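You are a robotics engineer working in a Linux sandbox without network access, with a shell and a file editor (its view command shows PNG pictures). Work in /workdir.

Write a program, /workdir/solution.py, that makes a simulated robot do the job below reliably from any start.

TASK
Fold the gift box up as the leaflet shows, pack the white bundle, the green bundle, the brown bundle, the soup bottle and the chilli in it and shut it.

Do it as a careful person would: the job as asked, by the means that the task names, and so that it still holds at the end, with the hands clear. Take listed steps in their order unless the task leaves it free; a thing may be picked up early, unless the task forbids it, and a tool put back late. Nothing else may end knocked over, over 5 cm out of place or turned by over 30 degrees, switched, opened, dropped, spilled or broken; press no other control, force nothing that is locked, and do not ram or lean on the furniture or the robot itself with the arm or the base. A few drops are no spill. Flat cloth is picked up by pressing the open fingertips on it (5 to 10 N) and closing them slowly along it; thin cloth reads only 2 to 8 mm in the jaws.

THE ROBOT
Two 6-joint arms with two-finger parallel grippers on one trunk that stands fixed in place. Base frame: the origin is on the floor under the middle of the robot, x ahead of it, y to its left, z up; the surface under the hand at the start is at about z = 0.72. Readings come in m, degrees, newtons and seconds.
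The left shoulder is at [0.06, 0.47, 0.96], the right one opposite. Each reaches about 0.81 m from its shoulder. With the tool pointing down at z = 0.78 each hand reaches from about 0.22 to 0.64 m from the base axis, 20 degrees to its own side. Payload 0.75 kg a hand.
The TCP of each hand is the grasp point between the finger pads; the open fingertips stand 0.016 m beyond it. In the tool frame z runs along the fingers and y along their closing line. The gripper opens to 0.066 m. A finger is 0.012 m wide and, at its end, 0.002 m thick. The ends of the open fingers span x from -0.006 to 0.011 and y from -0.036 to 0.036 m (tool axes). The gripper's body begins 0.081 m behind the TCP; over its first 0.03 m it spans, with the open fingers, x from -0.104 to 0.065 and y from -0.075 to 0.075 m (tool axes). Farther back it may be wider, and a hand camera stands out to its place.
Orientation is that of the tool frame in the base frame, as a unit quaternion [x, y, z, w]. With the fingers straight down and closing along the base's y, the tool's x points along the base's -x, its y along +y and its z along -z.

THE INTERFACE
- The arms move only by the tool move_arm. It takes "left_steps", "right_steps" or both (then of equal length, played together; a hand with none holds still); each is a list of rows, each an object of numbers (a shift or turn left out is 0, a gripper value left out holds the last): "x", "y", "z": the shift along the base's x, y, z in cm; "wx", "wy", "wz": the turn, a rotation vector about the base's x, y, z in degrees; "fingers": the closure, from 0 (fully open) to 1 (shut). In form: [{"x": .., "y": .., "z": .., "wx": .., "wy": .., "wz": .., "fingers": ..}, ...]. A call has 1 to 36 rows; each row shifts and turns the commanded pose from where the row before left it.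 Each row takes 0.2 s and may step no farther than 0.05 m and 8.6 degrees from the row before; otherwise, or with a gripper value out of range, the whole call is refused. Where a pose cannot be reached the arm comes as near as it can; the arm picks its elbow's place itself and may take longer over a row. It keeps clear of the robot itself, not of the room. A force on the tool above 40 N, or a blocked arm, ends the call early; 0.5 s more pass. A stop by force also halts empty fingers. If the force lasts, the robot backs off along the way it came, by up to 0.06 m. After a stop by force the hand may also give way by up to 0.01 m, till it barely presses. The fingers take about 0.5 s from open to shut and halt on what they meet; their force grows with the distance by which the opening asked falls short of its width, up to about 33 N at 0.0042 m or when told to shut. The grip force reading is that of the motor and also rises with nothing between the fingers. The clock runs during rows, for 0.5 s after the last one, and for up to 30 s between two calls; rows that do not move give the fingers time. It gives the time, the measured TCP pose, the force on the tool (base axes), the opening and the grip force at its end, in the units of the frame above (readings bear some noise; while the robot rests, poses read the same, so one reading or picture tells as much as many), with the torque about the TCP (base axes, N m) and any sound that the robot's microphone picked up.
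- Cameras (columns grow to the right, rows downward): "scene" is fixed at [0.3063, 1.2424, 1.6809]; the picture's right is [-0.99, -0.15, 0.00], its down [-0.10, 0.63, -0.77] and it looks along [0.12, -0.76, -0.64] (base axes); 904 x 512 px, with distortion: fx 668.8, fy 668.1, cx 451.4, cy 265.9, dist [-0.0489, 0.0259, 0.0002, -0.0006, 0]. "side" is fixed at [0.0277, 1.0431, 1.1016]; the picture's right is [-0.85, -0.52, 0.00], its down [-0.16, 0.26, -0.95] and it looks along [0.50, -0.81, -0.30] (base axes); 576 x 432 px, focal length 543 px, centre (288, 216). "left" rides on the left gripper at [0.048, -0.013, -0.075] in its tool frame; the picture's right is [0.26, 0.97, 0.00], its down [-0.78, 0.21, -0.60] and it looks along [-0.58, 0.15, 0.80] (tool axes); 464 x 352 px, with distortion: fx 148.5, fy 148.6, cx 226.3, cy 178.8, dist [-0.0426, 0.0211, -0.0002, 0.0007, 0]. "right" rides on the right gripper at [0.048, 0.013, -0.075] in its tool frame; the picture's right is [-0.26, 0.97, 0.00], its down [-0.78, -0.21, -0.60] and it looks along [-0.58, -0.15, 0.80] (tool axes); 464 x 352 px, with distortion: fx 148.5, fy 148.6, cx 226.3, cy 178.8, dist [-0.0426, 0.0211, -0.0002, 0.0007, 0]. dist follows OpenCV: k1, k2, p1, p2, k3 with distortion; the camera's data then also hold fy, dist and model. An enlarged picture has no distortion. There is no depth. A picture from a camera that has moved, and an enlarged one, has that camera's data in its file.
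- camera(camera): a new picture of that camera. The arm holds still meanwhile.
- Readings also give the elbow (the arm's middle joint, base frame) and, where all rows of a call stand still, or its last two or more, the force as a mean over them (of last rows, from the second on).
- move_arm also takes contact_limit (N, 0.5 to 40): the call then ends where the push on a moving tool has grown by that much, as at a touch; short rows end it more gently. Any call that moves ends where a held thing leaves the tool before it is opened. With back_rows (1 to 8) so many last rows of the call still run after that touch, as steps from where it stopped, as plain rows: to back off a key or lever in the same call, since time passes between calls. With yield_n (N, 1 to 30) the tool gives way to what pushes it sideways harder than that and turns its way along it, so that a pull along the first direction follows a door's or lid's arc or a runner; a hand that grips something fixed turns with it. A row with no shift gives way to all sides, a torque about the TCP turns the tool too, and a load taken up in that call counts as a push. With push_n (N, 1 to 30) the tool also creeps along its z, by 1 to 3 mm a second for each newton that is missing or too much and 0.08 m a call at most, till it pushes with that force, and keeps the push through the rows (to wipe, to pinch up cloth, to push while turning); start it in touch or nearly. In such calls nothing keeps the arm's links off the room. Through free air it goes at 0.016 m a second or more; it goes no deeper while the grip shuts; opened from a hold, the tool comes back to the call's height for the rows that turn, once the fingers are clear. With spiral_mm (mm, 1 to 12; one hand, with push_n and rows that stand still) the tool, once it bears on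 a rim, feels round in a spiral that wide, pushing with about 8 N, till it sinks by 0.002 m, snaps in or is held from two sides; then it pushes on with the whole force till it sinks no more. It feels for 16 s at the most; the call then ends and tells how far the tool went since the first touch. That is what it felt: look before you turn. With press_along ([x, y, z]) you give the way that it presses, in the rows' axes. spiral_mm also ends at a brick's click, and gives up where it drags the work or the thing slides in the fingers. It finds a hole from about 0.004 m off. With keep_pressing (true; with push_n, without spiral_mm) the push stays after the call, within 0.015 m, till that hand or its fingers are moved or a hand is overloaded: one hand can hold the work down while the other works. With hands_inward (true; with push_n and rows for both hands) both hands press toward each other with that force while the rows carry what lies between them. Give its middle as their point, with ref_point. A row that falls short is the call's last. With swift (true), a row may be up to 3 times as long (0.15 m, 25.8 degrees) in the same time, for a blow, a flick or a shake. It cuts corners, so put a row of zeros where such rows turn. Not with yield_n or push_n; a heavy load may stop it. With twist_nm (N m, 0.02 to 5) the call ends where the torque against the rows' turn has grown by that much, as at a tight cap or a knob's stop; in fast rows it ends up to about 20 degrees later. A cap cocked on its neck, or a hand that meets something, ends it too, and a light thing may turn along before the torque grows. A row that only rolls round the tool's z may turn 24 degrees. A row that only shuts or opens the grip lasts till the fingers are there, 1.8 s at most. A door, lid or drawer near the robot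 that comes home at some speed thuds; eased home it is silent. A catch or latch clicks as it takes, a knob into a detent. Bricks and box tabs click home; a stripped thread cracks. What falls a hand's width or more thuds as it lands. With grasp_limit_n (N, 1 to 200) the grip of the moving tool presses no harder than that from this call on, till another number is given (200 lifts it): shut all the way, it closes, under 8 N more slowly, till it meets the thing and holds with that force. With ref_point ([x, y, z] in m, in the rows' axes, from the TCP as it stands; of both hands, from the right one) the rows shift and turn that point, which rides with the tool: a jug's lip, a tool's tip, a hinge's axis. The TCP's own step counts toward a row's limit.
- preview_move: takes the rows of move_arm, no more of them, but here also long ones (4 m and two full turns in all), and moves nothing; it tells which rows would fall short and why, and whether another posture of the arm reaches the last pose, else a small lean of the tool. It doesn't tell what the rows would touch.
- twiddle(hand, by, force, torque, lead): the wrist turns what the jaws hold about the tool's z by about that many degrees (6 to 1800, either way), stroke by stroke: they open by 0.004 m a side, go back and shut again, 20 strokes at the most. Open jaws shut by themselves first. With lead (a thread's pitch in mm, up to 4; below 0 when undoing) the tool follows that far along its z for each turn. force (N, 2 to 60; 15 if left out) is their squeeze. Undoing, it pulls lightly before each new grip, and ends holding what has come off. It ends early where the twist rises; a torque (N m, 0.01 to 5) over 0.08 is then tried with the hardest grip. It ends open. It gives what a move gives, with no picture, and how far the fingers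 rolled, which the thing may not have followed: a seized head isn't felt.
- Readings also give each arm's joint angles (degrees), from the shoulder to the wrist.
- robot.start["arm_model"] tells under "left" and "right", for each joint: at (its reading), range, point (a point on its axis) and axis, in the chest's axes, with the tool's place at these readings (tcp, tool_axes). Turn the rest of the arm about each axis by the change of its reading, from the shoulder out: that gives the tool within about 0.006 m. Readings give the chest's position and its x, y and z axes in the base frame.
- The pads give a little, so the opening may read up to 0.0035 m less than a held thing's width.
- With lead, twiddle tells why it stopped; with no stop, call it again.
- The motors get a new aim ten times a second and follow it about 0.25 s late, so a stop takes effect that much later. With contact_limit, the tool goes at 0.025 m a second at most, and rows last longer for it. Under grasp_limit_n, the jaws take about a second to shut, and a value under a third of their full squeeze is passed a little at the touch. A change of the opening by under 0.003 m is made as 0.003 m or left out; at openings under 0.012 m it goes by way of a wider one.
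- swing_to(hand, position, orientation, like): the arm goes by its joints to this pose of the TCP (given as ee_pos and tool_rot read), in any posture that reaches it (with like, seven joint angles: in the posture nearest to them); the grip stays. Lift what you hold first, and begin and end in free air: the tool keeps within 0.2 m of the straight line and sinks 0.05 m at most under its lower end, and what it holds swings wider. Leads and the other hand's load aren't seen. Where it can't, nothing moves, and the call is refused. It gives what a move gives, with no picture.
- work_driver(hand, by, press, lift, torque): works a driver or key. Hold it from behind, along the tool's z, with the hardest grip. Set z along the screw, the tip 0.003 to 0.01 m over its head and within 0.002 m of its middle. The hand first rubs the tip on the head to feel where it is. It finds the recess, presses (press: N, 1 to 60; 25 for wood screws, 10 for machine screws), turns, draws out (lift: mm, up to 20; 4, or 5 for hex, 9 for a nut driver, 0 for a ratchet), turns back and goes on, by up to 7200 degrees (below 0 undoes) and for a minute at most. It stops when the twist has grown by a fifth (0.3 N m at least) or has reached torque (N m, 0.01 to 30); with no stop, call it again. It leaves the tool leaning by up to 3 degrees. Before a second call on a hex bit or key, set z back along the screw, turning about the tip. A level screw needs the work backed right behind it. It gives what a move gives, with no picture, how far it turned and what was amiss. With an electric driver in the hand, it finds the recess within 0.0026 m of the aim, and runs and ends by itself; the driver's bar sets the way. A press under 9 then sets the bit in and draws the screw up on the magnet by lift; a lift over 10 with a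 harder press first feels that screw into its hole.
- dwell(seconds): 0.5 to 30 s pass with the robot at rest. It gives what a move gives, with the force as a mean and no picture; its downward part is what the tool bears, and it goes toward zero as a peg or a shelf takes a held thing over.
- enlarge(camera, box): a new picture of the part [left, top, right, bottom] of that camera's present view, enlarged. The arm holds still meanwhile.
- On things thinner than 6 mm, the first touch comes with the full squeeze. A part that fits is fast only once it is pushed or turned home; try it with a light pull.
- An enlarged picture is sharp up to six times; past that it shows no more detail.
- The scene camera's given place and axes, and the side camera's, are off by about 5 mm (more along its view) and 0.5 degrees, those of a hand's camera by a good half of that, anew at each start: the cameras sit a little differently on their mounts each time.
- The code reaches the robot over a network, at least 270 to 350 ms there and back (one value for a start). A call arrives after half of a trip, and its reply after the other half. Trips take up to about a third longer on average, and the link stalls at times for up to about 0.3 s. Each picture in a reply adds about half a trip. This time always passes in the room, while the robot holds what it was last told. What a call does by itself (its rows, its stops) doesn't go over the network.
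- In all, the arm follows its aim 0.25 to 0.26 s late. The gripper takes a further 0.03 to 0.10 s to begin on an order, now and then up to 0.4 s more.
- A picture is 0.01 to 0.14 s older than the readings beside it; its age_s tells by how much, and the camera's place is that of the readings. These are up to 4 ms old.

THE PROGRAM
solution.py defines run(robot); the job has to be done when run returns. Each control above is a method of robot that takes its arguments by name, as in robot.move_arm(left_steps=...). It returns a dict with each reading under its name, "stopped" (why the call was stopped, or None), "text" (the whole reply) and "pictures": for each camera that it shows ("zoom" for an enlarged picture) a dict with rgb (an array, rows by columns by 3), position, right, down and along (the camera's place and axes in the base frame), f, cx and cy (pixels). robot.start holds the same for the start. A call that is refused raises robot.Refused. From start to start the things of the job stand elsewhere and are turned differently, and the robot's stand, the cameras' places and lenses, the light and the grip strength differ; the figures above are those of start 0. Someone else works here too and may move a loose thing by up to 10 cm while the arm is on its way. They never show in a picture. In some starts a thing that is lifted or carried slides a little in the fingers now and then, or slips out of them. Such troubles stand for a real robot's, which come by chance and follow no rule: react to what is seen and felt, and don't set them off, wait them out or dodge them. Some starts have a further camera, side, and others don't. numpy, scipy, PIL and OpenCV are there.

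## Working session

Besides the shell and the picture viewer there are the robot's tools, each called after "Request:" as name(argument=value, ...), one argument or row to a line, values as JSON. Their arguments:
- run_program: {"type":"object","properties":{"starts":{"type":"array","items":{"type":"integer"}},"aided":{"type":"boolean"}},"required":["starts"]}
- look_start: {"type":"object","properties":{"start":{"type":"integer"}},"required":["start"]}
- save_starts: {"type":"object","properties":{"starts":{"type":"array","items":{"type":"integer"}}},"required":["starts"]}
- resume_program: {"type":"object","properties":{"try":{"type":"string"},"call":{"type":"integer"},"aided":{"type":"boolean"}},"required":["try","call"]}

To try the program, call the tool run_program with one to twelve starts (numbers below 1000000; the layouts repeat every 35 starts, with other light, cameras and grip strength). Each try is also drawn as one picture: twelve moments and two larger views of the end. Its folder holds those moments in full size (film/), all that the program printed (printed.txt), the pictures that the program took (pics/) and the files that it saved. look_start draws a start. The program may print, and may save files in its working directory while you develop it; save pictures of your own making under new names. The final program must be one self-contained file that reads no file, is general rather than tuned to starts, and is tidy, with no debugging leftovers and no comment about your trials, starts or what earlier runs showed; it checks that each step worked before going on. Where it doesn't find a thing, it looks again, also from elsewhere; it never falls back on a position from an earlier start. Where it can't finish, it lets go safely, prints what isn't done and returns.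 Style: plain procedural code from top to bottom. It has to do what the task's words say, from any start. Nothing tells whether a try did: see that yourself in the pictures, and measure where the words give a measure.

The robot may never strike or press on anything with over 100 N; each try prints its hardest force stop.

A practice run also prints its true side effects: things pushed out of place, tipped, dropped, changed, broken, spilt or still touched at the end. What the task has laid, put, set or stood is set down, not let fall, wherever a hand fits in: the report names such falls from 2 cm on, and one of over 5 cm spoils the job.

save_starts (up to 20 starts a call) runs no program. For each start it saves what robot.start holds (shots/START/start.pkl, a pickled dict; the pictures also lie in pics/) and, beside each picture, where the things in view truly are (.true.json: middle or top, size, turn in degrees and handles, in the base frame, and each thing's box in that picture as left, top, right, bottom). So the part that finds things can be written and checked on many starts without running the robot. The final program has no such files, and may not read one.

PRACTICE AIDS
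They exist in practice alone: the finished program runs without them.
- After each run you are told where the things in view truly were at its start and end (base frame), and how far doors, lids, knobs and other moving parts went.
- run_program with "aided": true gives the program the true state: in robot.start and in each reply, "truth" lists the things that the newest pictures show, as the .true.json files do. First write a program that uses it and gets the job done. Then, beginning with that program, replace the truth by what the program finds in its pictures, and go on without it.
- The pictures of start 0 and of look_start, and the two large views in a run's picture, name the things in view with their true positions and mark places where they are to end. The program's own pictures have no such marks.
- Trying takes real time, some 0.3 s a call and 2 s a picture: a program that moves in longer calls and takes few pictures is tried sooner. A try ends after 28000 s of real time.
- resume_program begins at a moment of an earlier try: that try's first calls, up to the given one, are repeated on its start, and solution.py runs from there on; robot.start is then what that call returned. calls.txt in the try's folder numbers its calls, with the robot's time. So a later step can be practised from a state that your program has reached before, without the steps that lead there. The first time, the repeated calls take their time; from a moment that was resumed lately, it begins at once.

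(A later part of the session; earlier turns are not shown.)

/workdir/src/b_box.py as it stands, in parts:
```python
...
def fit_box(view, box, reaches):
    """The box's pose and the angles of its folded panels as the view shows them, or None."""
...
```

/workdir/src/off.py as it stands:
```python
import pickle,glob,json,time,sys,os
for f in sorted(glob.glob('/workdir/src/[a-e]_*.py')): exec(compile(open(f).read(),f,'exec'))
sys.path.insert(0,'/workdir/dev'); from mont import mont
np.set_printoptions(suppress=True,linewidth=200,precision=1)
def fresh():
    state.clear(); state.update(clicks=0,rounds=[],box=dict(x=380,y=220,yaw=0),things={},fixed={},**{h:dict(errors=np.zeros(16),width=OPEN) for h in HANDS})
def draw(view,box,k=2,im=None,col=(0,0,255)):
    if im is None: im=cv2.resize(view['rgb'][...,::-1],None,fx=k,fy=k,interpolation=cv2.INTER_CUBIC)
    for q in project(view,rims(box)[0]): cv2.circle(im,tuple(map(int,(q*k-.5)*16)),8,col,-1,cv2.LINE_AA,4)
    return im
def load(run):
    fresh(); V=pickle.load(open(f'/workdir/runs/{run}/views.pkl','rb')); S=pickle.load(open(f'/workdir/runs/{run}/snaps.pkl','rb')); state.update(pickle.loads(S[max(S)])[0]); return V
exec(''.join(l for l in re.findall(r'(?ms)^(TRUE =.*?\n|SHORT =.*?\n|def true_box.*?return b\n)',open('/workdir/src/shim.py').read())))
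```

Request:
run_program(
  starts=[0,2,4,5,7,8],
  aided=true,
)

```text
start 0: the program ran to its end; ended at 2365 s after 995 calls; force stops 0; side effects: none; picture: runs/065_start0/film.png
truly, at the start (base frame, m): gift box middle [0.428, 0.296, 0.721], turned -25.0 degrees; white bundle middle [0.436, -0.002, 0.73], turned -22.0 degrees; gift box inside top [0.429, 0.297, 0.723], turned -25.0 degrees; green bundle middle [0.61, -0.14, 0.73], turned -101.0 degrees; brown bundle middle [0.433, -0.108, 0.73], turned 0.0 degrees; soup bottle middle [0.397, -0.23, 0.732], turned -173.0 degrees; chilli middle [0.51, -0.209, 0.733], turned -7.0 degrees; gift box inner wall middle [0.359, 0.143, 0.721], turned to -0.0 degrees (shut 90.0, open 0.0); gift box wall top middle [0.371, 0.17, 0.721], turned to -0.0 degrees (shut 90.0, open 0.0); gift box front wall middle [0.383, 0.197, 0.721], turned to -0.0 degrees (shut 90.0, open 0.0); gift box right front ear middle [0.5, 0.145, 0.721], turned to -0.0 degrees (shut 90.0, open 0.0); gift box left front ear middle [0.267, 0.251, 0.721], turned to -0.0 degrees (shut 90.0, open 0.0); gift box right side middle [0.545, 0.242, 0.721], turned to 0.0 degrees (shut 90.0, open 0.0); gift box left side middle [0.312, 0.349, 0.721], turned to 0.0 degrees (shut 90.0, open 0.0); gift box back wall middle [0.473, 0.394, 0.721], turned to -0.0 degrees (shut 90.0, open 0.0); gift box right back ear middle [0.589, 0.34, 0.721], turned to 0.0 degrees (shut 90.0, open 0.0)
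truly, at the end (base frame, m): gift box middle [0.413, -0.067, 0.721], turned 6.0 degrees; white bundle middle [0.415, -0.126, 0.735], turned 6.0 degrees; gift box inside top [0.413, -0.065, 0.723], turned 6.0 degrees; green bundle middle [0.408, -0.106, 0.735], turned 6.0 degrees; brown bundle middle [0.409, -0.083, 0.733], turned 6.0 degrees; soup bottle middle [0.421, -0.052, 0.735], turned 4.0 degrees; chilli middle [0.342, -0.055, 0.736], turned -87.0 degrees; gift box wall top middle [0.421, -0.145, 0.774], turned to 92.0 degrees (shut 90.0, open 0.0); gift box left front ear middle [0.349, -0.152, 0.748], turned to 89.6 degrees (shut 90.0, open 0.0); gift box lid flap middle [0.42, -0.137, 0.762], turned to 89.9 degrees (shut 90.0, open 0.0); gift box front wall middle [0.421, -0.148, 0.748], turned to 89.5 degrees (shut 90.0, open 0.0); gift box inner wall middle [0.42, -0.141, 0.748], turned to 87.2 degrees (shut 90.0, open 0.0); gift box right front ear middle [0.493, -0.138, 0.748], turned to 89.6 degrees (shut 90.0, open 0.0); gift box left lid wing middle [0.317, -0.073, 0.759], turned to 91.3 degrees (shut 90.0, open 0.0); gift box lid middle [0.413, -0.06, 0.779], turned to 89.1 degrees (shut 90.0, open 0.0); gift box left side middle [0.312, -0.077, 0.748], turned to 89.7 degrees (shut 90.0, open 0.0)
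truly, parts that move: gift box inner wall turns from 90 (shut) to 0 (open) degrees: -0 at the start, -0 to 109.4 on the way, 87.2 at the end; gift box wall top turns from 90 (shut) to 0 (open) degrees: -0 at the start, -0.1 to 97.8 on the way, 92 at the end; gift box front wall turns from 90 (shut) to 0 (open) degrees: -0 at the start, -0.1 to 90.5 on the way, 89.5 at the end; gift box right front ear turns from 90 (shut) to 0 (open) degrees: -0 at the start, -76.9 to 156 on the way, 89.6 at the end; gift box left front ear turns from 90 (shut) to 0 (open) degrees: -0 at the start, -63.9 to 155.9 on the way, 89.6 at the end; gift box right side turns from 90 (shut) to 0 (open) degrees: 0 at the start, 0 to 160.4 on the way, 89.7 at the end; gift box left side turns from 90 (shut) to 0 (open) degrees: 0 at the start, 0 to 156.4 on the way, 89.7 at the end; gift box back wall turns from 90 (shut) to 0 (open) degrees: -0 at the start, -0.4 to 90.9 on the way, 87.4 at the end
Trouble: the lid does not stay down.

start 2: the program ran to its end; ended at 2004 s after 897 calls; force stops 0; side effects: none; picture: runs/065_start2/film.png
truly, at the start (base frame, m): gift box middle [0.309, 0.153, 0.721], turned 11.0 degrees; white bundle middle [0.321, -0.154, 0.73], turned -4.0 degrees; gift box inside top [0.309, 0.154, 0.723], turned 11.0 degrees; green bundle middle [0.528, -0.316, 0.73], turned -142.0 degrees; brown bundle middle [0.289, -0.232, 0.73], turned 11.0 degrees; soup bottle middle [0.495, -0.049, 0.732], turned -139.0 degrees; chilli middle [0.272, -0.36, 0.733], turned -158.0 degrees; gift box front wall middle [0.33, 0.046, 0.721], turned to -0.0 degrees (shut 90.0, open 0.0); gift box wall top middle [0.336, 0.017, 0.721], turned to -0.0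 degrees (shut 90.0, open 0.0); gift box inner wall middle [0.341, -0.012, 0.721], turned to -0.0 degrees (shut 90.0, open 0.0); gift box right front ear middle [0.455, 0.072, 0.721], turned to -0.0 degrees (shut 90.0, open 0.0); gift box right side middle [0.435, 0.177, 0.721], turned to 0.0 degrees (shut 90.0, open 0.0); gift box left front ear middle [0.204, 0.022, 0.721], turned to -0.0 degrees (shut 90.0, open 0.0); gift box left side middle [0.183, 0.128, 0.721], turned to 0.0 degrees (shut 90.0, open 0.0); gift box back wall middle [0.288, 0.259, 0.721], turned to -0.0 degrees (shut 90.0, open 0.0); gift box right back ear middle [0.414, 0.283, 0.721], turned to 0.0 degrees (shut 90.0, open 0.0)
truly, at the end (base frame, m): gift box middle [0.434, -0.32, 0.721], turned 0.0 degrees; white bundle middle [0.426, -0.356, 0.733], turned 0.0 degrees; gift box inside top [0.434, -0.318, 0.723], turned 0.0 degrees; green bundle middle [0.426, -0.331, 0.733], turned -1.0 degrees; brown bundle middle [0.429, -0.299, 0.733], turned 178.0 degrees; soup bottle middle [0.46, -0.265, 0.735], turned -1.0 degrees; chilli middle [0.38, -0.265, 0.736], turned -99.0 degrees; gift box left side middle [0.333, -0.32, 0.748], turned to 89.6 degrees (shut 90.0, open 0.0); gift box left back ear middle [0.362, -0.238, 0.748], turned to 82.9 degrees (shut 90.0, open 0.0); gift box wall top middle [0.434, -0.399, 0.775], turned to 90.0 degrees (shut 90.0, open 0.0); gift box left front ear middle [0.362, -0.399, 0.748], turned to 89.6 degrees (shut 90.0, open 0.0); gift box inner wall middle [0.434, -0.395, 0.748], turned to 89.2 degrees (shut 90.0, open 0.0); gift box front wall middle [0.434, -0.402, 0.748], turned to 89.5 degrees (shut 90.0, open 0.0); gift box left lid wing middle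 [0.338, -0.127, 0.783], turned to 92.2 degrees (shut 90.0, open 0.0); gift box back wall middle [0.434, -0.212, 0.723], turned to 3.0 degrees (shut 90.0, open 0.0); gift box right back ear middle [0.507, -0.238, 0.748], turned to 82.6 degrees (shut 90.0, open 0.0)
truly, parts that move: gift box front wall turns from 90 (shut) to 0 (open) degrees: -0 at the start, -0.2 to 90.5 on the way, 89.5 at the end; gift box wall top turns from 90 (shut) to 0 (open) degrees: -0 at the start, -0.2 to 97.9 on the way, 90 at the end; gift box inner wall turns from 90 (shut) to 0 (open) degrees: -0 at the start, -0 to 109.7 on the way, 89.2 at the end; gift box right front ear turns from 90 (shut) to 0 (open) degrees: -0 at the start, -77.3 to 155.3 on the way, 89.6 at the end; gift box right side turns from 90 (shut) to 0 (open) degrees: 0 at the start, 0 to 160.6 on the way, 89.2 at the end; gift box left front ear turns from 90 (shut) to 0 (open) degrees: -0 at the start, -65.5 to 155.5 on the way, 89.6 at the end; gift box left side turns from 90 (shut) to 0 (open) degrees: 0 at the start, 0 to 156.9 on the way, 89.6 at the end; gift box back wall turns from 90 (shut) to 0 (open) degrees: -0 at the start, -0.2 to 7.5 on the way, 3 at the end
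Trouble: the lid does not stay down.
Trouble: the lid's flap did not go in.
Trouble: the lid does not stay down.

start 4: the program ran to its end; ended at 2019 s after 884 calls; force stops 0; side effects: none; picture: runs/065_start4/film.png
truly, at the start (base frame, m): gift box middle [0.382, 0.235, 0.721], turned 6.0 degrees; white bundle middle [0.452, -0.033, 0.73], turned -3.0 degrees; gift box inside top [0.382, 0.236, 0.723], turned 6.0 degrees; green bundle middle [0.329, -0.1, 0.73], turned 1.0 degrees; brown bundle middle [0.402, -0.261, 0.73], turned 103.0 degrees; soup bottle middle [0.558, -0.122, 0.732], turned 160.0 degrees; chilli middle [0.477, -0.279, 0.733], turned -151.0 degrees; gift box left front ear middle [0.267, 0.113, 0.721], turned to -0.0 degrees (shut 90.0, open 0.0); gift box front wall middle [0.394, 0.127, 0.721], turned to -0.0 degrees (shut 90.0, open 0.0); gift box wall top middle [0.397, 0.097, 0.721], turned to -0.0 degrees (shut 90.0, open 0.0); gift box inner wall middle [0.401, 0.068, 0.721], turned to -0.0 degrees (shut 90.0, open 0.0); gift box left side middle [0.255, 0.22, 0.721], turned to 0.0 degrees (shut 90.0, open 0.0); gift box right front ear middle [0.521, 0.142, 0.721], turned to -0.0 degrees (shut 90.0, open 0.0); gift box right side middle [0.509, 0.249, 0.721], turned to 0.0 degrees (shut 90.0, open 0.0); gift box left back ear middle [0.243, 0.327, 0.721], turned to 0.0 degrees (shut 90.0, open 0.0); gift box back wall middle [0.37, 0.342, 0.721], turned to -0.0 degrees (shut 90.0, open 0.0)
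truly, at the end (base frame, m): gift box middle [0.392, -0.061, 0.721], turned 1.0 degrees; white bundle middle [0.393, -0.105, 0.733], turned 1.0 degrees; gift box inside top [0.392, -0.059, 0.723], turned 1.0 degrees; green bundle middle [0.387, -0.075, 0.733], turned -179.0 degrees; brown bundle middle [0.388, -0.046, 0.733], turned -179.0 degrees; soup bottle middle [0.416, -0.011, 0.735], turned -179.0 degrees; chilli middle [0.337, -0.008, 0.736], turned 86.0 degrees; gift box wall top middle [0.393, -0.139, 0.774], turned to 92.2 degrees (shut 90.0, open 0.0); gift box front wall middle [0.393, -0.142, 0.748], turned to 89.5 degrees (shut 90.0, open 0.0); gift box left front ear middle [0.321, -0.141, 0.748], turned to 89.6 degrees (shut 90.0, open 0.0); gift box inner wall middle [0.393, -0.135, 0.748], turned to 87.1 degrees (shut 90.0, open 0.0); gift box lid flap middle [0.393, -0.131, 0.748], turned to 85.8 degrees (shut 90.0, open 0.0); gift box right front ear middle [0.466, -0.138, 0.748], turned to 89.6 degrees (shut 90.0, open 0.0); gift box lid middle [0.392, -0.054, 0.772], turned to 94.0 degrees (shut 90.0, open 0.0); gift box left side middle [0.29, -0.063, 0.748], turned to 89.6 degrees (shut 90.0, open 0.0); gift box left lid wing middle [0.295, -0.058, 0.752], turned to 91.2 degrees (shut 90.0, open 0.0)
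truly, parts that move: gift box left front ear turns from 90 (shut) to 0 (open) degrees: -0 at the start, -59.5 to 157.5 on the way, 89.6 at the end; gift box front wall turns from 90 (shut) to 0 (open) degrees: -0 at the start, -0.1 to 90.5 on the way, 89.5 at the end; gift box wall top turns from 90 (shut) to 0 (open) degrees: -0 at the start, -0.3 to 97.8 on the way, 92.2 at the end; gift box inner wall turns from 90 (shut) to 0 (open) degrees: -0 at the start, -0 to 109.4 on the way, 87.1 at the end; gift box left side turns from 90 (shut) to 0 (open) degrees: 0 at the start, 0 to 155 on the way, 89.6 at the end; gift box right front ear turns from 90 (shut) to 0 (open) degrees: -0 at the start, -78 to 154.6 on the way, 89.6 at the end; gift box right side turns from 90 (shut) to 0 (open) degrees: 0 at the start, 0 to 160.8 on the way, 89.6 at the end; gift box left back ear turns from 90 (shut) to 0 (open) degrees: 0 at the start, -59.5 to 157.7 on the way, 89.5 at the end
Trouble: the box can't be seen.
Trouble: the box can't be seen.
Trouble: the box can't be seen.

start 5: the program ran to its end; ended at 1795 s after 810 calls; force stops 0; side effects: none; picture: runs/065_start5/film.png
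truly, at the start (base frame, m): gift box middle [0.365, 0.239, 0.721], turned -19.0 degrees; white bundle middle [0.366, -0.008, 0.73], turned -3.0 degrees; gift box inside top [0.366, 0.241, 0.723], turned -19.0 degrees; green bundle middle [0.356, -0.128, 0.73], turned -17.0 degrees; brown bundle middle [0.46, -0.283, 0.73], turned 4.0 degrees; soup bottle middle [0.308, -0.262, 0.732], turned 98.0 degrees; chilli middle [0.502, -0.169, 0.733], turned -173.0 degrees; gift box front wall middle [0.33, 0.137, 0.721], turned to -0.0 degrees (shut 90.0, open 0.0); gift box wall top middle [0.32, 0.109, 0.721], turned to -0.0 degrees (shut 90.0, open 0.0); gift box inner wall middle [0.31, 0.081, 0.721], turned to -0.0 degrees (shut 90.0, open 0.0); gift box right front ear middle [0.451, 0.095, 0.721], turned to -0.0 degrees (shut 90.0, open 0.0); gift box left front ear middle [0.209, 0.18, 0.721], turned to -0.0 degrees (shut 90.0, open 0.0); gift box right side middle [0.487, 0.197, 0.721], turned to 0.0 degrees (shut 90.0, open 0.0); gift box left side middle [0.244, 0.281, 0.721], turned to 0.0 degrees (shut 90.0, open 0.0); gift box back wall middle [0.401, 0.341, 0.721], turned to -0.0 degrees (shut 90.0, open 0.0); gift box right back ear middle [0.522, 0.298, 0.721], turned to 0.0 degrees (shut 90.0, open 0.0)
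truly, at the end (base frame, m): gift box middle [0.446, -0.416, 0.721], turned 0.0 degrees; white bundle middle [0.445, -0.465, 0.734], turned -1.0 degrees; gift box inside top [0.446, -0.415, 0.723], turned 0.0 degrees; green bundle middle [0.446, -0.431, 0.733], turned 0.0 degrees; brown bundle middle [0.446, -0.399, 0.733], turned 179.0 degrees; soup bottle middle [0.476, -0.366, 0.735], turned 179.0 degrees; chilli middle [0.393, -0.363, 0.736], turned -114.0 degrees; gift box left lid wing middle [0.352, -0.218, 0.777], turned to 92.4 degrees (shut 90.0, open 0.0); gift box left back ear middle [0.374, -0.334, 0.748], turned to 82.9 degrees (shut 90.0, open 0.0); gift box lid middle [0.448, -0.213, 0.758], turned to 24.4 degrees (shut 90.0, open 0.0); gift box lid flap middle [0.448, -0.148, 0.814], turned to 71.0 degrees (shut 90.0, open 0.0); gift box back wall middle [0.447, -0.308, 0.722], turned to 2.1 degrees (shut 90.0, open 0.0); gift box left side middle [0.345, -0.415, 0.748], turned to 89.6 degrees (shut 90.0, open 0.0); gift box right back ear middle [0.52, -0.334, 0.748], turned to 81.2 degrees (shut 90.0, open 0.0); gift box right lid wing middle [0.544, -0.22, 0.777], turned to 93.3 degrees (shut 90.0, open 0.0); gift box wall top middle [0.446, -0.495, 0.774], turned to 90.9 degrees (shut 90.0, open 0.0)
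truly, parts that move: gift box front wall turns from 90 (shut) to 0 (open) degrees: -0 at the start, -0.1 to 90.5 on the way, 89.5 at the end; gift box wall top turns from 90 (shut) to 0 (open) degrees: -0 at the start, -0.3 to 97.9 on the way, 90.9 at the end; gift box inner wall turns from 90 (shut) to 0 (open) degrees: -0 at the start, -0 to 109.5 on the way, 88.3 at the end; gift box right front ear turns from 90 (shut) to 0 (open) degrees: -0 at the start, -78.2 to 154.5 on the way, 89.6 at the end; gift box left front ear turns from 90 (shut) to 0 (open) degrees: -0 at the start, -54.7 to 155.7 on the way, 89.6 at the end; gift box right side turns from 90 (shut) to 0 (open) degrees: 0 at the start, 0 to 160.9 on the way, 89.3 at the end; gift box left side turns from 90 (shut) to 0 (open) degrees: 0 at the start, 0 to 153.6 on the way, 89.6 at the end; gift box back wall turns from 90 (shut) to 0 (open) degrees: -0 at the start, -1.3 to 5.5 on the way, 2.1 at the end
Trouble: the lid does not stay down.
Trouble: the lid does not stay down.
Trouble: the left arm cannot reach where it has to go.

start 7: the program ran to its end; ended at 2319 s after 978 calls; force stops 0; side effects: none; picture: runs/065_start7/film.png
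truly, at the start (base frame, m): gift box middle [0.378, 0.171, 0.721], turned -6.0 degrees; white bundle middle [0.377, -0.069, 0.73], turned -6.0 degrees; gift box inside top [0.378, 0.173, 0.723], turned -6.0 degrees; green bundle middle [0.509, -0.294, 0.73], turned 177.0 degrees; brown bundle middle [0.586, -0.085, 0.73], turned -17.0 degrees; soup bottle middle [0.607, -0.234, 0.732], turned 180.0 degrees; chilli middle [0.43, -0.197, 0.733], turned -16.0 degrees; gift box front wall middle [0.366, 0.064, 0.721], turned to -0.0 degrees (shut 90.0, open 0.0); gift box right side middle [0.505, 0.158, 0.721], turned to 0.0 degrees (shut 90.0, open 0.0); gift box back wall middle [0.389, 0.279, 0.721], turned to -0.0 degrees (shut 90.0, open 0.0); gift box wall top middle [0.363, 0.034, 0.721], turned to -0.0 degrees (shut 90.0, open 0.0); gift box left side middle [0.25, 0.185, 0.721], turned to -0.0 degrees (shut 90.0, open 0.0); gift box right front ear middle [0.494, 0.051, 0.721], turned to -0.0 degrees (shut 90.0, open 0.0); gift box inner wall middle [0.36, 0.005, 0.721], turned to -0.0 degrees (shut 90.0, open 0.0); gift box left front ear middle [0.239, 0.078, 0.721], turned to -0.0 degrees (shut 90.0, open 0.0); gift box right back ear middle [0.516, 0.265, 0.721], turned to 0.0 degrees (shut 90.0, open 0.0)
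truly, at the end (base frame, m): gift box middle [0.396, -0.062, 0.721], turned -3.0 degrees; white bundle middle [0.394, -0.11, 0.733], turned -3.0 degrees; gift box inside top [0.396, -0.06, 0.723], turned -3.0 degrees; green bundle middle [0.394, -0.078, 0.733], turned 177.0 degrees; brown bundle middle [0.396, -0.049, 0.733], turned -3.0 degrees; soup bottle middle [0.426, -0.016, 0.735], turned -3.0 degrees; chilli middle [0.347, -0.011, 0.736], turned -111.0 degrees; gift box wall top middle [0.392, -0.14, 0.774], turned to 90.8 degrees (shut 90.0, open 0.0); gift box front wall middle [0.392, -0.144, 0.748], turned to 89.5 degrees (shut 90.0, open 0.0); gift box lid flap middle [0.393, -0.132, 0.754], turned to 87.8 degrees (shut 90.0, open 0.0); gift box inner wall middle [0.393, -0.136, 0.748], turned to 88.4 degrees (shut 90.0, open 0.0); gift box left front ear middle [0.32, -0.137, 0.748], turned to 89.6 degrees (shut 90.0, open 0.0); gift box right front ear middle [0.465, -0.143, 0.748], turned to 89.6 degrees (shut 90.0, open 0.0); gift box lid middle [0.396, -0.055, 0.775], turned to 91.9 degrees (shut 90.0, open 0.0); gift box left lid wing middle [0.3, -0.054, 0.755], turned to 91.1 degrees (shut 90.0, open 0.0); gift box left side middle [0.294, -0.057, 0.748], turned to 89.3 degrees (shut 90.0, open 0.0)
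truly, parts that move: gift box front wall turns from 90 (shut) to 0 (open) degrees: -0 at the start, -0.1 to 90.5 on the way, 89.5 at the end; gift box right side turns from 90 (shut) to 0 (open) degrees: 0 at the start, 0 to 160.5 on the way, 89.3 at the end; gift box back wall turns from 90 (shut) to 0 (open) degrees: -0 at the start, -0.3 to 90.5 on the way, 87.6 at the end; gift box wall top turns from 90 (shut) to 0 (open) degrees: -0 at the start, -0 to 97.8 on the way, 90.8 at the end; gift box left side turns from 90 (shut) to 0 (open) degrees: -0 at the start, -0 to 156.9 on the way, 89.3 at the end; gift box right front ear turns from 90 (shut) to 0 (open) degrees: -0 at the start, -77.2 to 152.2 on the way, 89.6 at the end; gift box inner wall turns from 90 (shut) to 0 (open) degrees: -0 at the start, -0 to 109.5 on the way, 88.4 at the end; gift box left front ear turns from 90 (shut) to 0 (open) degrees: -0 at the start, -65.6 to 156.1 on the way, 89.6 at the end
Trouble: the box can't be seen.
Trouble: the box can't be seen.
Trouble: the box can't be seen.

start 8: the program ran to its end; ended at 2276 s after 1001 calls; force stops 0; side effects: none; picture: runs/065_start8/film.png
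truly, at the start (base frame, m): gift box middle [0.403, 0.135, 0.721], turned -14.0 degrees; white bundle middle [0.651, -0.158, 0.73], turned 1.0 degrees; gift box inside top [0.403, 0.137, 0.723], turned -14.0 degrees; green bundle middle [0.363, -0.097, 0.73], turned 5.0 degrees; brown bundle middle [0.292, -0.243, 0.73], turned -85.0 degrees; soup bottle middle [0.568, -0.072, 0.732], turned 10.0 degrees; chilli middle [0.394, -0.284, 0.733], turned -145.0 degrees; gift box front wall middle [0.376, 0.03, 0.721], turned to -0.0 degrees (shut 90.0, open 0.0); gift box wall top middle [0.369, 0.001, 0.721], turned to -0.0 degrees (shut 90.0, open 0.0); gift box left front ear middle [0.252, 0.062, 0.721], turned to -0.0 degrees (shut 90.0, open 0.0); gift box inner wall middle [0.362, -0.027, 0.721], turned to -0.0 degrees (shut 90.0, open 0.0); gift box left side middle [0.278, 0.166, 0.721], turned to 0.0 degrees (shut 90.0, open 0.0); gift box right front ear middle [0.501, 0.0, 0.721], turned to -0.0 degrees (shut 90.0, open 0.0); gift box right side middle [0.527, 0.104, 0.721], turned to 0.0 degrees (shut 90.0, open 0.0); gift box back wall middle [0.429, 0.24, 0.721], turned to -0.0 degrees (shut 90.0, open 0.0); gift box left back ear middle [0.305, 0.27, 0.721], turned to 0.0 degrees (shut 90.0, open 0.0)
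truly, at the end (base frame, m): gift box middle [0.41, -0.439, 0.721], turned -4.0 degrees; white bundle middle [0.405, -0.468, 0.733], turned 176.0 degrees; gift box inside top [0.411, -0.438, 0.723], turned -4.0 degrees; green bundle middle [0.409, -0.444, 0.733], turned 176.0 degrees; brown bundle middle [0.411, -0.42, 0.733], turned -4.0 degrees; soup bottle middle [0.439, -0.384, 0.735], turned 176.0 degrees; chilli middle [0.362, -0.378, 0.736], turned -90.0 degrees; gift box left lid wing middle [0.329, -0.243, 0.783], turned to 92.5 degrees (shut 90.0, open 0.0); gift box lid flap middle [0.431, -0.178, 0.828], turned to 55.9 degrees (shut 90.0, open 0.0); gift box lid middle [0.426, -0.242, 0.764], turned to 33.6 degrees (shut 90.0, open 0.0); gift box left back ear middle [0.345, -0.353, 0.748], turned to 83.4 degrees (shut 90.0, open 0.0); gift box back wall middle [0.419, -0.332, 0.721], turned to 0.0 degrees (shut 90.0, open 0.0); gift box right lid wing middle [0.521, -0.258, 0.783], turned to 93.2 degrees (shut 90.0, open 0.0); gift box right back ear middle [0.492, -0.356, 0.748], turned to 68.1 degrees (shut 90.0, open 0.0); gift box left side middle [0.309, -0.432, 0.748], turned to 90.0 degrees (shut 90.0, open 0.0); gift box right side middle [0.512, -0.447, 0.748], turned to 89.5 degrees (shut 90.0, open 0.0)
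truly, parts that move: gift box front wall turns from 90 (shut) to 0 (open) degrees: -0 at the start, -0.1 to 90.5 on the way, 89.5 at the end; gift box wall top turns from 90 (shut) to 0 (open) degrees: -0 at the start, -0.2 to 97.8 on the way, 92.7 at the end; gift box left front ear turns from 90 (shut) to 0 (open) degrees: -0 at the start, -68.8 to 154.6 on the way, 89.6 at the end; gift box inner wall turns from 90 (shut) to 0 (open) degrees: -0 at the start, -0 to 109.5 on the way, 86.5 at the end; gift box left side turns from 90 (shut) to 0 (open) degrees: 0 at the start, 0 to 157.9 on the way, 90 at the end; gift box right front ear turns from 90 (shut) to 0 (open) degrees: -0 at the start, -76.9 to 154.5 on the way, 89.6 at the end; gift box right side turns from 90 (shut) to 0 (open) degrees: 0 at the start, 0 to 160.5 on the way, 89.5 at the end; gift box back wall turns from 90 (shut) to 0 (open) degrees: -0 at the start, -0.7 to -0 on the way, 0 at the end
Trouble: the lid does not stay down.
Trouble: the lid does not stay down.
Trouble: the left arm cannot reach where it has to go.
```

```bash
cd /workdir; cat > dev/sum <<'EOF'
#!/bin/bash
# summary of the newest batch
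n=${1:-$(ls /workdir/runs | tail -1 | cut -c1-3)}
for d in /workdir/runs/${n}_*; do echo "# $(basename $d)"; grep -E "TROUBLE|FAIL|DONE|^end| ! " $d/out.txt | grep -v "held thing left" | cut -c1-${W:-190}; done; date
EOF
chmod +x dev/sum; dev/sum
```

```text
# 065_start0
637 ! ['heard: click, click']
TROUBLE 945 Trouble('the lid does not stay down') shut_lid:1454 [410,-67,5,t0] To92 In87 Li37 Fl55 Ba36
end back86.9 lid89.1 flap89.9
end back86.9 lid89.1 flap89.9
end back86.9 lid89.1 flap89.9
end back86.9 lid89.1 flap89.9
DONE 995 t2365 {'x': 413, 'y': -67, 'yaw': 6, 'Fr': 90, 'To': 92, 'In': 87, 'Li': 89, 'Fl': 90, 'FFE': 90, 'NS': 90, 'NFE': 90, 'NW': 91, 'Ba': 87}
# 065_start2
501 ! ['heard: click, click']
TROUBLE 758 Trouble('the lid does not stay down') shut_lid:1454 Fl62
TROUBLE 845 Trouble("the lid's flap did not go in") shut_lid:1453 
TROUBLE 889 Trouble('the lid does not stay down') shut_lid:1454 [434,-320,0,t0] Ba3 Li28 Fl65
FAIL 897 AssertionError() steps:1614 
# 065_start4
526 ! ['heard: click, click']
TROUBLE 784 Trouble("the box can't be seen") shut_lid:1454 lid_is_down:1419 see_box:1580 see_box:565 Fl86 Ba87
TROUBLE 830 Trouble("the box can't be seen") shut_lid:1454 lid_is_down:1419 see_box:1580 see_box:565 Ba87
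TROUBLE 876 Trouble("the box can't be seen") shut_lid:1454 lid_is_down:1419 see_box:1580 see_box:565 Ba87
FAIL 884 AssertionError() steps:1614 
# 065_start5
479 ! ['heard: click, click']
TROUBLE 734 Trouble('the lid does not stay down') shut_lid:1454 Fl62
TROUBLE 777 Trouble('the lid does not stay down') shut_lid:1454 
TROUBLE 801 Trouble('the left arm cannot reach where it has to go') shut_lid:1443 lower_lid:1407 work:292 move:286 
FAIL 810 AssertionError() steps:1614 
# 065_start7
619 ! ['heard: click, click']
TROUBLE 877 Trouble("the box can't be seen") shut_lid:1454 lid_is_down:1419 see_box:1580 see_box:565 Fr90 Fl88 Ba87
TROUBLE 924 Trouble("the box can't be seen") shut_lid:1454 lid_is_down:1419 see_box:1580 see_box:565 Ba87
TROUBLE 970 Trouble("the box can't be seen") shut_lid:1454 lid_is_down:1419 see_box:1580 see_box:565 Ba87
FAIL 978 AssertionError() steps:1614 
# 065_start8
653 ! ['heard: click, click']
TROUBLE 927 Trouble('the lid does not stay down') shut_lid:1454 Fl56
TROUBLE 974 Trouble('the lid does not stay down') shut_lid:1454 
TROUBLE 992 Trouble('the left arm cannot reach where it has to go') shut_lid:1443 lower_lid:1407 work:292 move:286 
FAIL 1001 AssertionError() steps:1614 
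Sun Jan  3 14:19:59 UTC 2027
```

```bash
cd /workdir/runs; for s in 0 2 5 8 4 7; do echo "# $s"; sed -n '/== lift_lid/,$p' 065_start$s/out.txt | grep -v "see " | sed -n '3,10p' | cut -c1-120; done
```

```text
# 0
852 hold_wall:8 R(-2 -77 57.2) e(0 0 1) f(0 0 -10) w0.0 
857 lift_lid:9 L(1 304 18.7) e(1 4 -1) f(2 -3 -1) w1.8 Fl57
858 lift_lid:10 L(-1 190 187.0) e(-1 -1 -2) f(-1 0 3) w1.8 [398,-65,2,t1] Li36 Fl49 Ba30
859 lift_lid:11 L(2 286 86.6) e(2 4 -2) f(0 -1 2) w1.8 [399,-65,2,t0] Li17 Fl54 Ba7
860 lift_lid:13 L(3 285 86.2) e(3 3 -3) f(-2 0 4) w50.0 Li12
864 lift_lid:23 L(1 34 136.9) e(1 0 1) f(-1 1 0) w0.0 Li40 Ba86
== shut_lid 864 t2000
865 lower_lid:5 L(6 61 80.3) e(6 1 9) f(1 -3 -7) w65.2 [401,-68,1,t0] Ba91 Li44 FBE92
# 2
714 hold_wall:8 R(-1 -77 57.4) e(1 0 1) f(0 0 -11) w0.0 
719 lift_lid:9 L(1 297 19.6) e(1 -3 0) f(0 1 -2) w2.0 [390,-66,-3,t0] Fl54
720 lift_lid:10 L(-1 190 187.2) e(-1 0 -2) f(0 0 2) w1.9 [390,-65,-2,t3] Li37 Fl52 Ba28
721 lift_lid:11 L(0 280 89.3) e(0 -2 0) f(0 1 0) w1.9 [390,-64,-3,t0] Fr89 Li15 Fl53 Ba9
722 lift_lid:13 L(0 281 88.3) e(0 -1 -1) f(-1 1 1) w50.5 Fr90 Li13 Ba5
726 lift_lid:23 L(0 32 139.2) e(0 -1 4) f(1 -1 -2) w0.0 Li67 Fl105 FS89 Ba4
== shut_lid 726 t1652
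727 lower_lid:5 L(-2 60 68.2) e(-2 1 -3) f(-1 1 0) w65.8 Ba5 Li35 FBE83 NBE84
# 5
687 hold_wall:8 R(-2 -77 57.4) e(0 0 1) f(-1 -1 -11) w0.0 
692 lift_lid:9 L(0 298 22.5) e(0 -2 3) f(1 -1 -2) w1.8 
693 lift_lid:10 L(-1 190 186.0) e(-1 0 -3) f(-1 0 4) w1.8 [394,-63,0,t1] Li36 Fl53 FS89 Ba26
694 lift_lid:11 L(0 281 89.9) e(0 -1 1) f(0 1 0) w1.8 [394,-62,0,t0] Fr89 Li13 Fl54 Ba9
695 lift_lid:13 L(1 285 88.7) e(1 3 0) f(0 -1 0) w49.7 Li12 Fl55 Ba5
699 lift_lid:23 L(-1 33 138.4) e(-1 0 3) f(0 0 -1) w0.0 [394,-63,0,t0] Li66 Fl104 Ba4
== shut_lid 699 t1548
700 lower_lid:5 L(-2 63 68.0) e(-2 3 -3) f(0 -1 0) w65.5 Fr90 Ba5 Li35 FBE82
# 8
880 hold_wall:8 R(0 -76 58.4) e(0 0 1) f(0 0 -11) w0.0 
885 lift_lid:9 L(-1 298 19.2) e(-1 -3 -1) f(0 1 -1) w1.9 Fl54
886 lift_lid:10 L(-1 188 188.6) e(-1 -2 -1) f(0 0 1) w1.8 [395,-56,-1,t6] Li52 Fl49 Ba21
887 lift_lid:11 L(0 279 89.0) e(0 -3 0) f(0 1 0) w1.8 [394,-56,-1,t0] Fr89 Li22 Fl52 Ba2
888 lift_lid:13 L(1 283 87.7) e(1 1 -1) f(0 0 2) w49.6 Li20
892 lift_lid:23 L(3 34 135.4) e(3 0 0) f(0 -1 0) w0.0 Fr90 FBE68
== shut_lid 892 t2022
893 lower_lid:5 L(-2 62 66.5) e(-2 3 -5) f(-1 1 1) w66.0 Li35
# 4
732 hold_wall:8 R(-3 -76 57.2) e(0 1 1) f(-1 -1 -10) w0.0 
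737 lift_lid:9 L(-1 297 21.5) e(-1 -3 2) f(-2 2 0) w1.9 Fl57
738 lift_lid:10 L(-2 189 189.4) e(-2 -2 0) f(1 -1 0) w1.8 [391,-61,1,t0] Li17 Ba42
739 lift_lid:11 L(0 281 88.8) e(0 -1 0) f(0 1 1) w1.8 [392,-61,1,t0] Li4 Ba15
740 lift_lid:13 L(1 283 87.8) e(1 1 -1) f(-1 0 2) w49.6 Li3 Fl56 Ba13
744 lift_lid:23 L(3 36 137.2) e(3 3 2) f(0 0 -1) w0.0 Li28 Ba91
== shut_lid 744 t1714
745 lower_lid:5 L(3 61 73.0) e(3 1 2) f(0 0 -3) w66.0 Ba90 Li45 FBE90
# 7
828 hold_wall:8 R(0 -78 56.8) e(0 1 1) f(-1 -1 -9) w0.0 
833 lift_lid:9 L(0 296 20.6) e(0 -4 1) f(-1 1 -2) w1.8 [395,-66,-3,t0] Fl54
834 lift_lid:10 L(0 190 189.2) e(0 -1 0) f(-1 0 1) w1.8 [396,-65,-3,t1] Li26 Ba36
835 lift_lid:11 L(-1 280 89.6) e(-1 -2 1) f(0 1 0) w1.8 [396,-64,-2,t0] Fr89 Li9 Fl55 Ba12
836 lift_lid:13 L(0 284 88.1) e(0 2 -1) f(0 0 1) w49.9 Li8 Ba10
840 lift_lid:23 L(2 34 136.9) e(2 1 1) f(-1 1 0) w0.0 Fr90 Li29 Ba90
== shut_lid 840 t2008
841 lower_lid:5 L(4 62 73.1) e(4 2 2) f(-1 1 -2) w66.0 Li45 FBE90 NBE90
```

```bash
cd /workdir/runs; sed -n '/== shut_lid/,$p' 065_start0/out.txt | cut -c1-125 | sed 's/lower_lid/ll/;s/shut_lid/sl/' | grep -E "Li|Fl|see|TROU|t[0-9]+\]" | head -75; cd ../src; python3 - <<'EOF'
exec(open('/workdir/src/off.py').read())
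ims=[]
for s in (0,4,7):
    V=load(f'065_start{s}'); v=[v for v in V if v['tag'].startswith('lid_is')]
    v=v[-1] if s==0 else v[0]
    ims.append(draw(v,v['prior'],2)[60:500,230:700]); print(fit_box(v,v['prior'],(12,5,3)) is not None)
cv2.imwrite('/workdir/tmp/m.png',np.hstack(ims))
EOF
```

```text
865 ll:5 L(6 61 80.3) e(6 1 9) f(1 -3 -7) w65.2 [401,-68,1,t0] Ba91 Li44 FBE92
866 ll:8 L(7 60 80.5) e(7 1 9) f(0 -2 -10) w65.2 [401,-69,1,t0] FBE96
871 sl:9 R(-2 -73 57.2) e(0 0 1) f(1 1 -1) w0.0 [402,-69,1,t0] FBE101
873 ll:5 L(1 61 59.9) e(1 5 -7) f(0 -1 -1) w65.6 [401,-79,1,t0] Ba90 Li60 Fl50 FBE90 NBE90
875 sl:15 R(1 -63 99.2) e(1 -2 1) f(1 3 -1) w0.0 [401,-72,1,t0] Ba85 Li72 Fl91 FBE89 NBE89
876 sl:17 R(3 -65 93.0) e(3 -2 2) f(2 4 -2) w0.0 Fl93
877 ll:5 L(-2 60 59.5) e(-2 4 -6) f(0 1 -1) w65.6 [401,-70,1,t0] Ba86 Li74 Fl90
878 sl:17 R(3 -66 84.6) e(3 -1 2) f(1 3 -2) w0.0 [402,-70,2,t0] Fl92
879 ll:5 L(-2 59 57.4) e(-2 4 -6) f(0 0 0) w65.6 Li77 Fl90
881 ll:5 L(0 59 59.0) e(0 3 -3) f(1 -1 -2) w65.2 [402,-70,1,t0]
883 ll:5 L(0 56 61.0) e(0 1 0) f(1 -2 -5) w65.2 Ba89 Li74 Fl94 FBE90 NBE90
884 sl:17 R(5 -71 70.9) e(5 -3 2) f(1 4 -2) w0.0 Ba90 Li73
885 ll:5 L(0 56 62.5) e(0 1 3) f(2 -3 -7) w65.2 Fl95
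886 ll:8 L(0 56 62.5) e(0 1 3) f(2 -3 -9) w65.6 Li72 Fl96
890 ll:8 L(0 57 62.0) e(0 2 2) f(2 -3 -14) w65.8 Li74 Fl95
891 ll:8 L(0 57 62.0) e(0 3 2) f(2 -4 -16) w65.6 Ba89 Fl94
894 ll:8 L(0 57 62.1) e(0 2 3) f(4 -6 -20) w65.6 Ba90 Fl95
896 ll:5 L(0 57 63.6) e(0 2 5) f(3 -5 -21) w65.6 Li73 Fl96
899 ll:5 L(4 51 69.8) e(4 -3 18) f(2 -3 -17) w64.8 [406,-76,2,t0] FW92 NW93
903 ll:5 L(-2 59 55.4) e(-2 3 -11) f(-1 2 4) w65.6 [406,-78,2,t0] Ba86 Li78 Fl90 FBE89 NBE89
916 sl:17 R(3 -48 92.8) e(3 18 28) f(2 1 -22) w0.0 [407,-78,2,t0] In87
919 ll:8 L(0 58 61.3) e(0 4 3) f(3 -6 -12) w64.2 [407,-78,1,t0]
924 ll:8 L(1 58 61.2) e(1 4 3) f(3 -5 -18) w64.8 [408,-78,1,t0]
926 sl:19 R(2 -58 93.7) e(2 30 26) f(-3 -9 -18) w0.0 [406,-83,2,t0] In84 Ba90 Li73 Fl96 FBE90 NBE90
928 ll:5 L(-2 57 45.3) e(-2 3 -7) f(1 -1 -2) w65.6 [410,-185,2,t0] Fr90 Li61 Fl56
945 lid_is_do:5 see r 188/0.85 [ 0.6 -5.   0.2] 
TROUBLE 945 Trouble('the lid does not stay down') sl:1454 [410,-67,5,t0] To92 In87 Li37 Fl55 Ba36
955 ll:5 L(0 58 80.8) e(0 -2 9) f(0 0 -5) w65.2 [413,-71,5,t0] Ba90 Li52
956 ll:8 L(1 57 80.5) e(1 -2 9) f(-1 2 -7) w64.8 [413,-72,5,t0]
957 ll:8 L(1 57 80.4) e(1 -3 9) f(-1 2 -10) w64.4 [413,-73,5,t0]
959 ll:8 L(2 58 78.2) e(2 -2 7) f(-1 2 -15) w64.0 [414,-73,5,t0] Li51
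960 ll:8 L(2 57 78.1) e(2 -2 7) f(-1 2 -18) w64.0 [414,-74,5,t0]
963 ll:5 L(2 59 74.3) e(2 2 8) f(0 -1 -9) w65.0 [414,-74,4,t0] Ba85 Li59 Fl56 FBE89 NBE89
964 ll:8 L(2 58 74.2) e(2 2 8) f(1 -2 -12) w65.0 Li60
969 sl:15 R(3 -67 98.4) e(3 -6 0) f(0 3 -2) w65.4 Ba84 Li62 Fl133
970 sl:17 R(1 -67 99.5) e(1 -8 -6) f(-1 2 4) w65.2 Fl135
971 ll:5 L(2 60 73.4) e(2 4 8) f(4 -8 -24) w66.0 Li63
972 sl:17 R(1 -71 94.9) e(1 -10 -6) f(1 5 4) w64.8 [414,-74,5,t0] Li65 Fl133
973 ll:5 L(2 59 72.0) e(2 4 8) f(3 -6 -23) w66.0 Li66 Fl132
974 sl:17 R(2 -75 87.8) e(2 -12 -5) f(2 5 3) w64.8 [415,-74,5,t0] Li67 Fl131
975 ll:5 L(3 59 70.8) e(3 4 8) f(3 -6 -23) w66.0 [415,-73,5,t0] Li68 Fl129
976 sl:17 R(3 -77 79.9) e(3 -13 -6) f(1 5 4) w64.4 [415,-72,5,t0] Ba85 Li70 Fl127
977 ll:5 L(3 59 68.9) e(3 4 8) f(3 -6 -23) w66.0 Li71 Fl126
978 sl:17 R(3 -80 70.7) e(3 -14 -6) f(1 5 4) w64.4 [415,-70,5,t0] Li73 Fl123
979 ll:5 L(4 60 67.6) e(4 5 8) f(3 -6 -24) w65.8 Ba86 Li74 Fl122
980 sl:17 R(3 -82 66.3) e(3 -15 -7) f(1 6 4) w64.4 Li75 Fl121
981 ll:5 L(4 59 67.4) e(4 5 9) f(3 -6 -24) w65.6 [415,-69,5,t0]
982 sl:19 R(2 -90 67.8) e(2 -2 0) f(0 0 0) w66.0 [413,-66,6,t0] Ba88 Li92 Fl88 FBE90 NBE90
984 ll:5 L(-3 57 50.7) e(-3 3 -1) f(1 -1 -4) w65.6 Ba89 Li93 FW90 NW91
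990 lid_is_do:5 see r 204/0.77 [-1.4 -0.7 -0.8] 
DONE 995 t2365 {'x': 413, 'y': -67, 'yaw': 6, 'Fr': 90, 'To': 92, 'In': 87, 'Li': 89, 'Fl': 90, 'FFE': 90, 'NS': 90, 'NFE': 9
True
False
False
```

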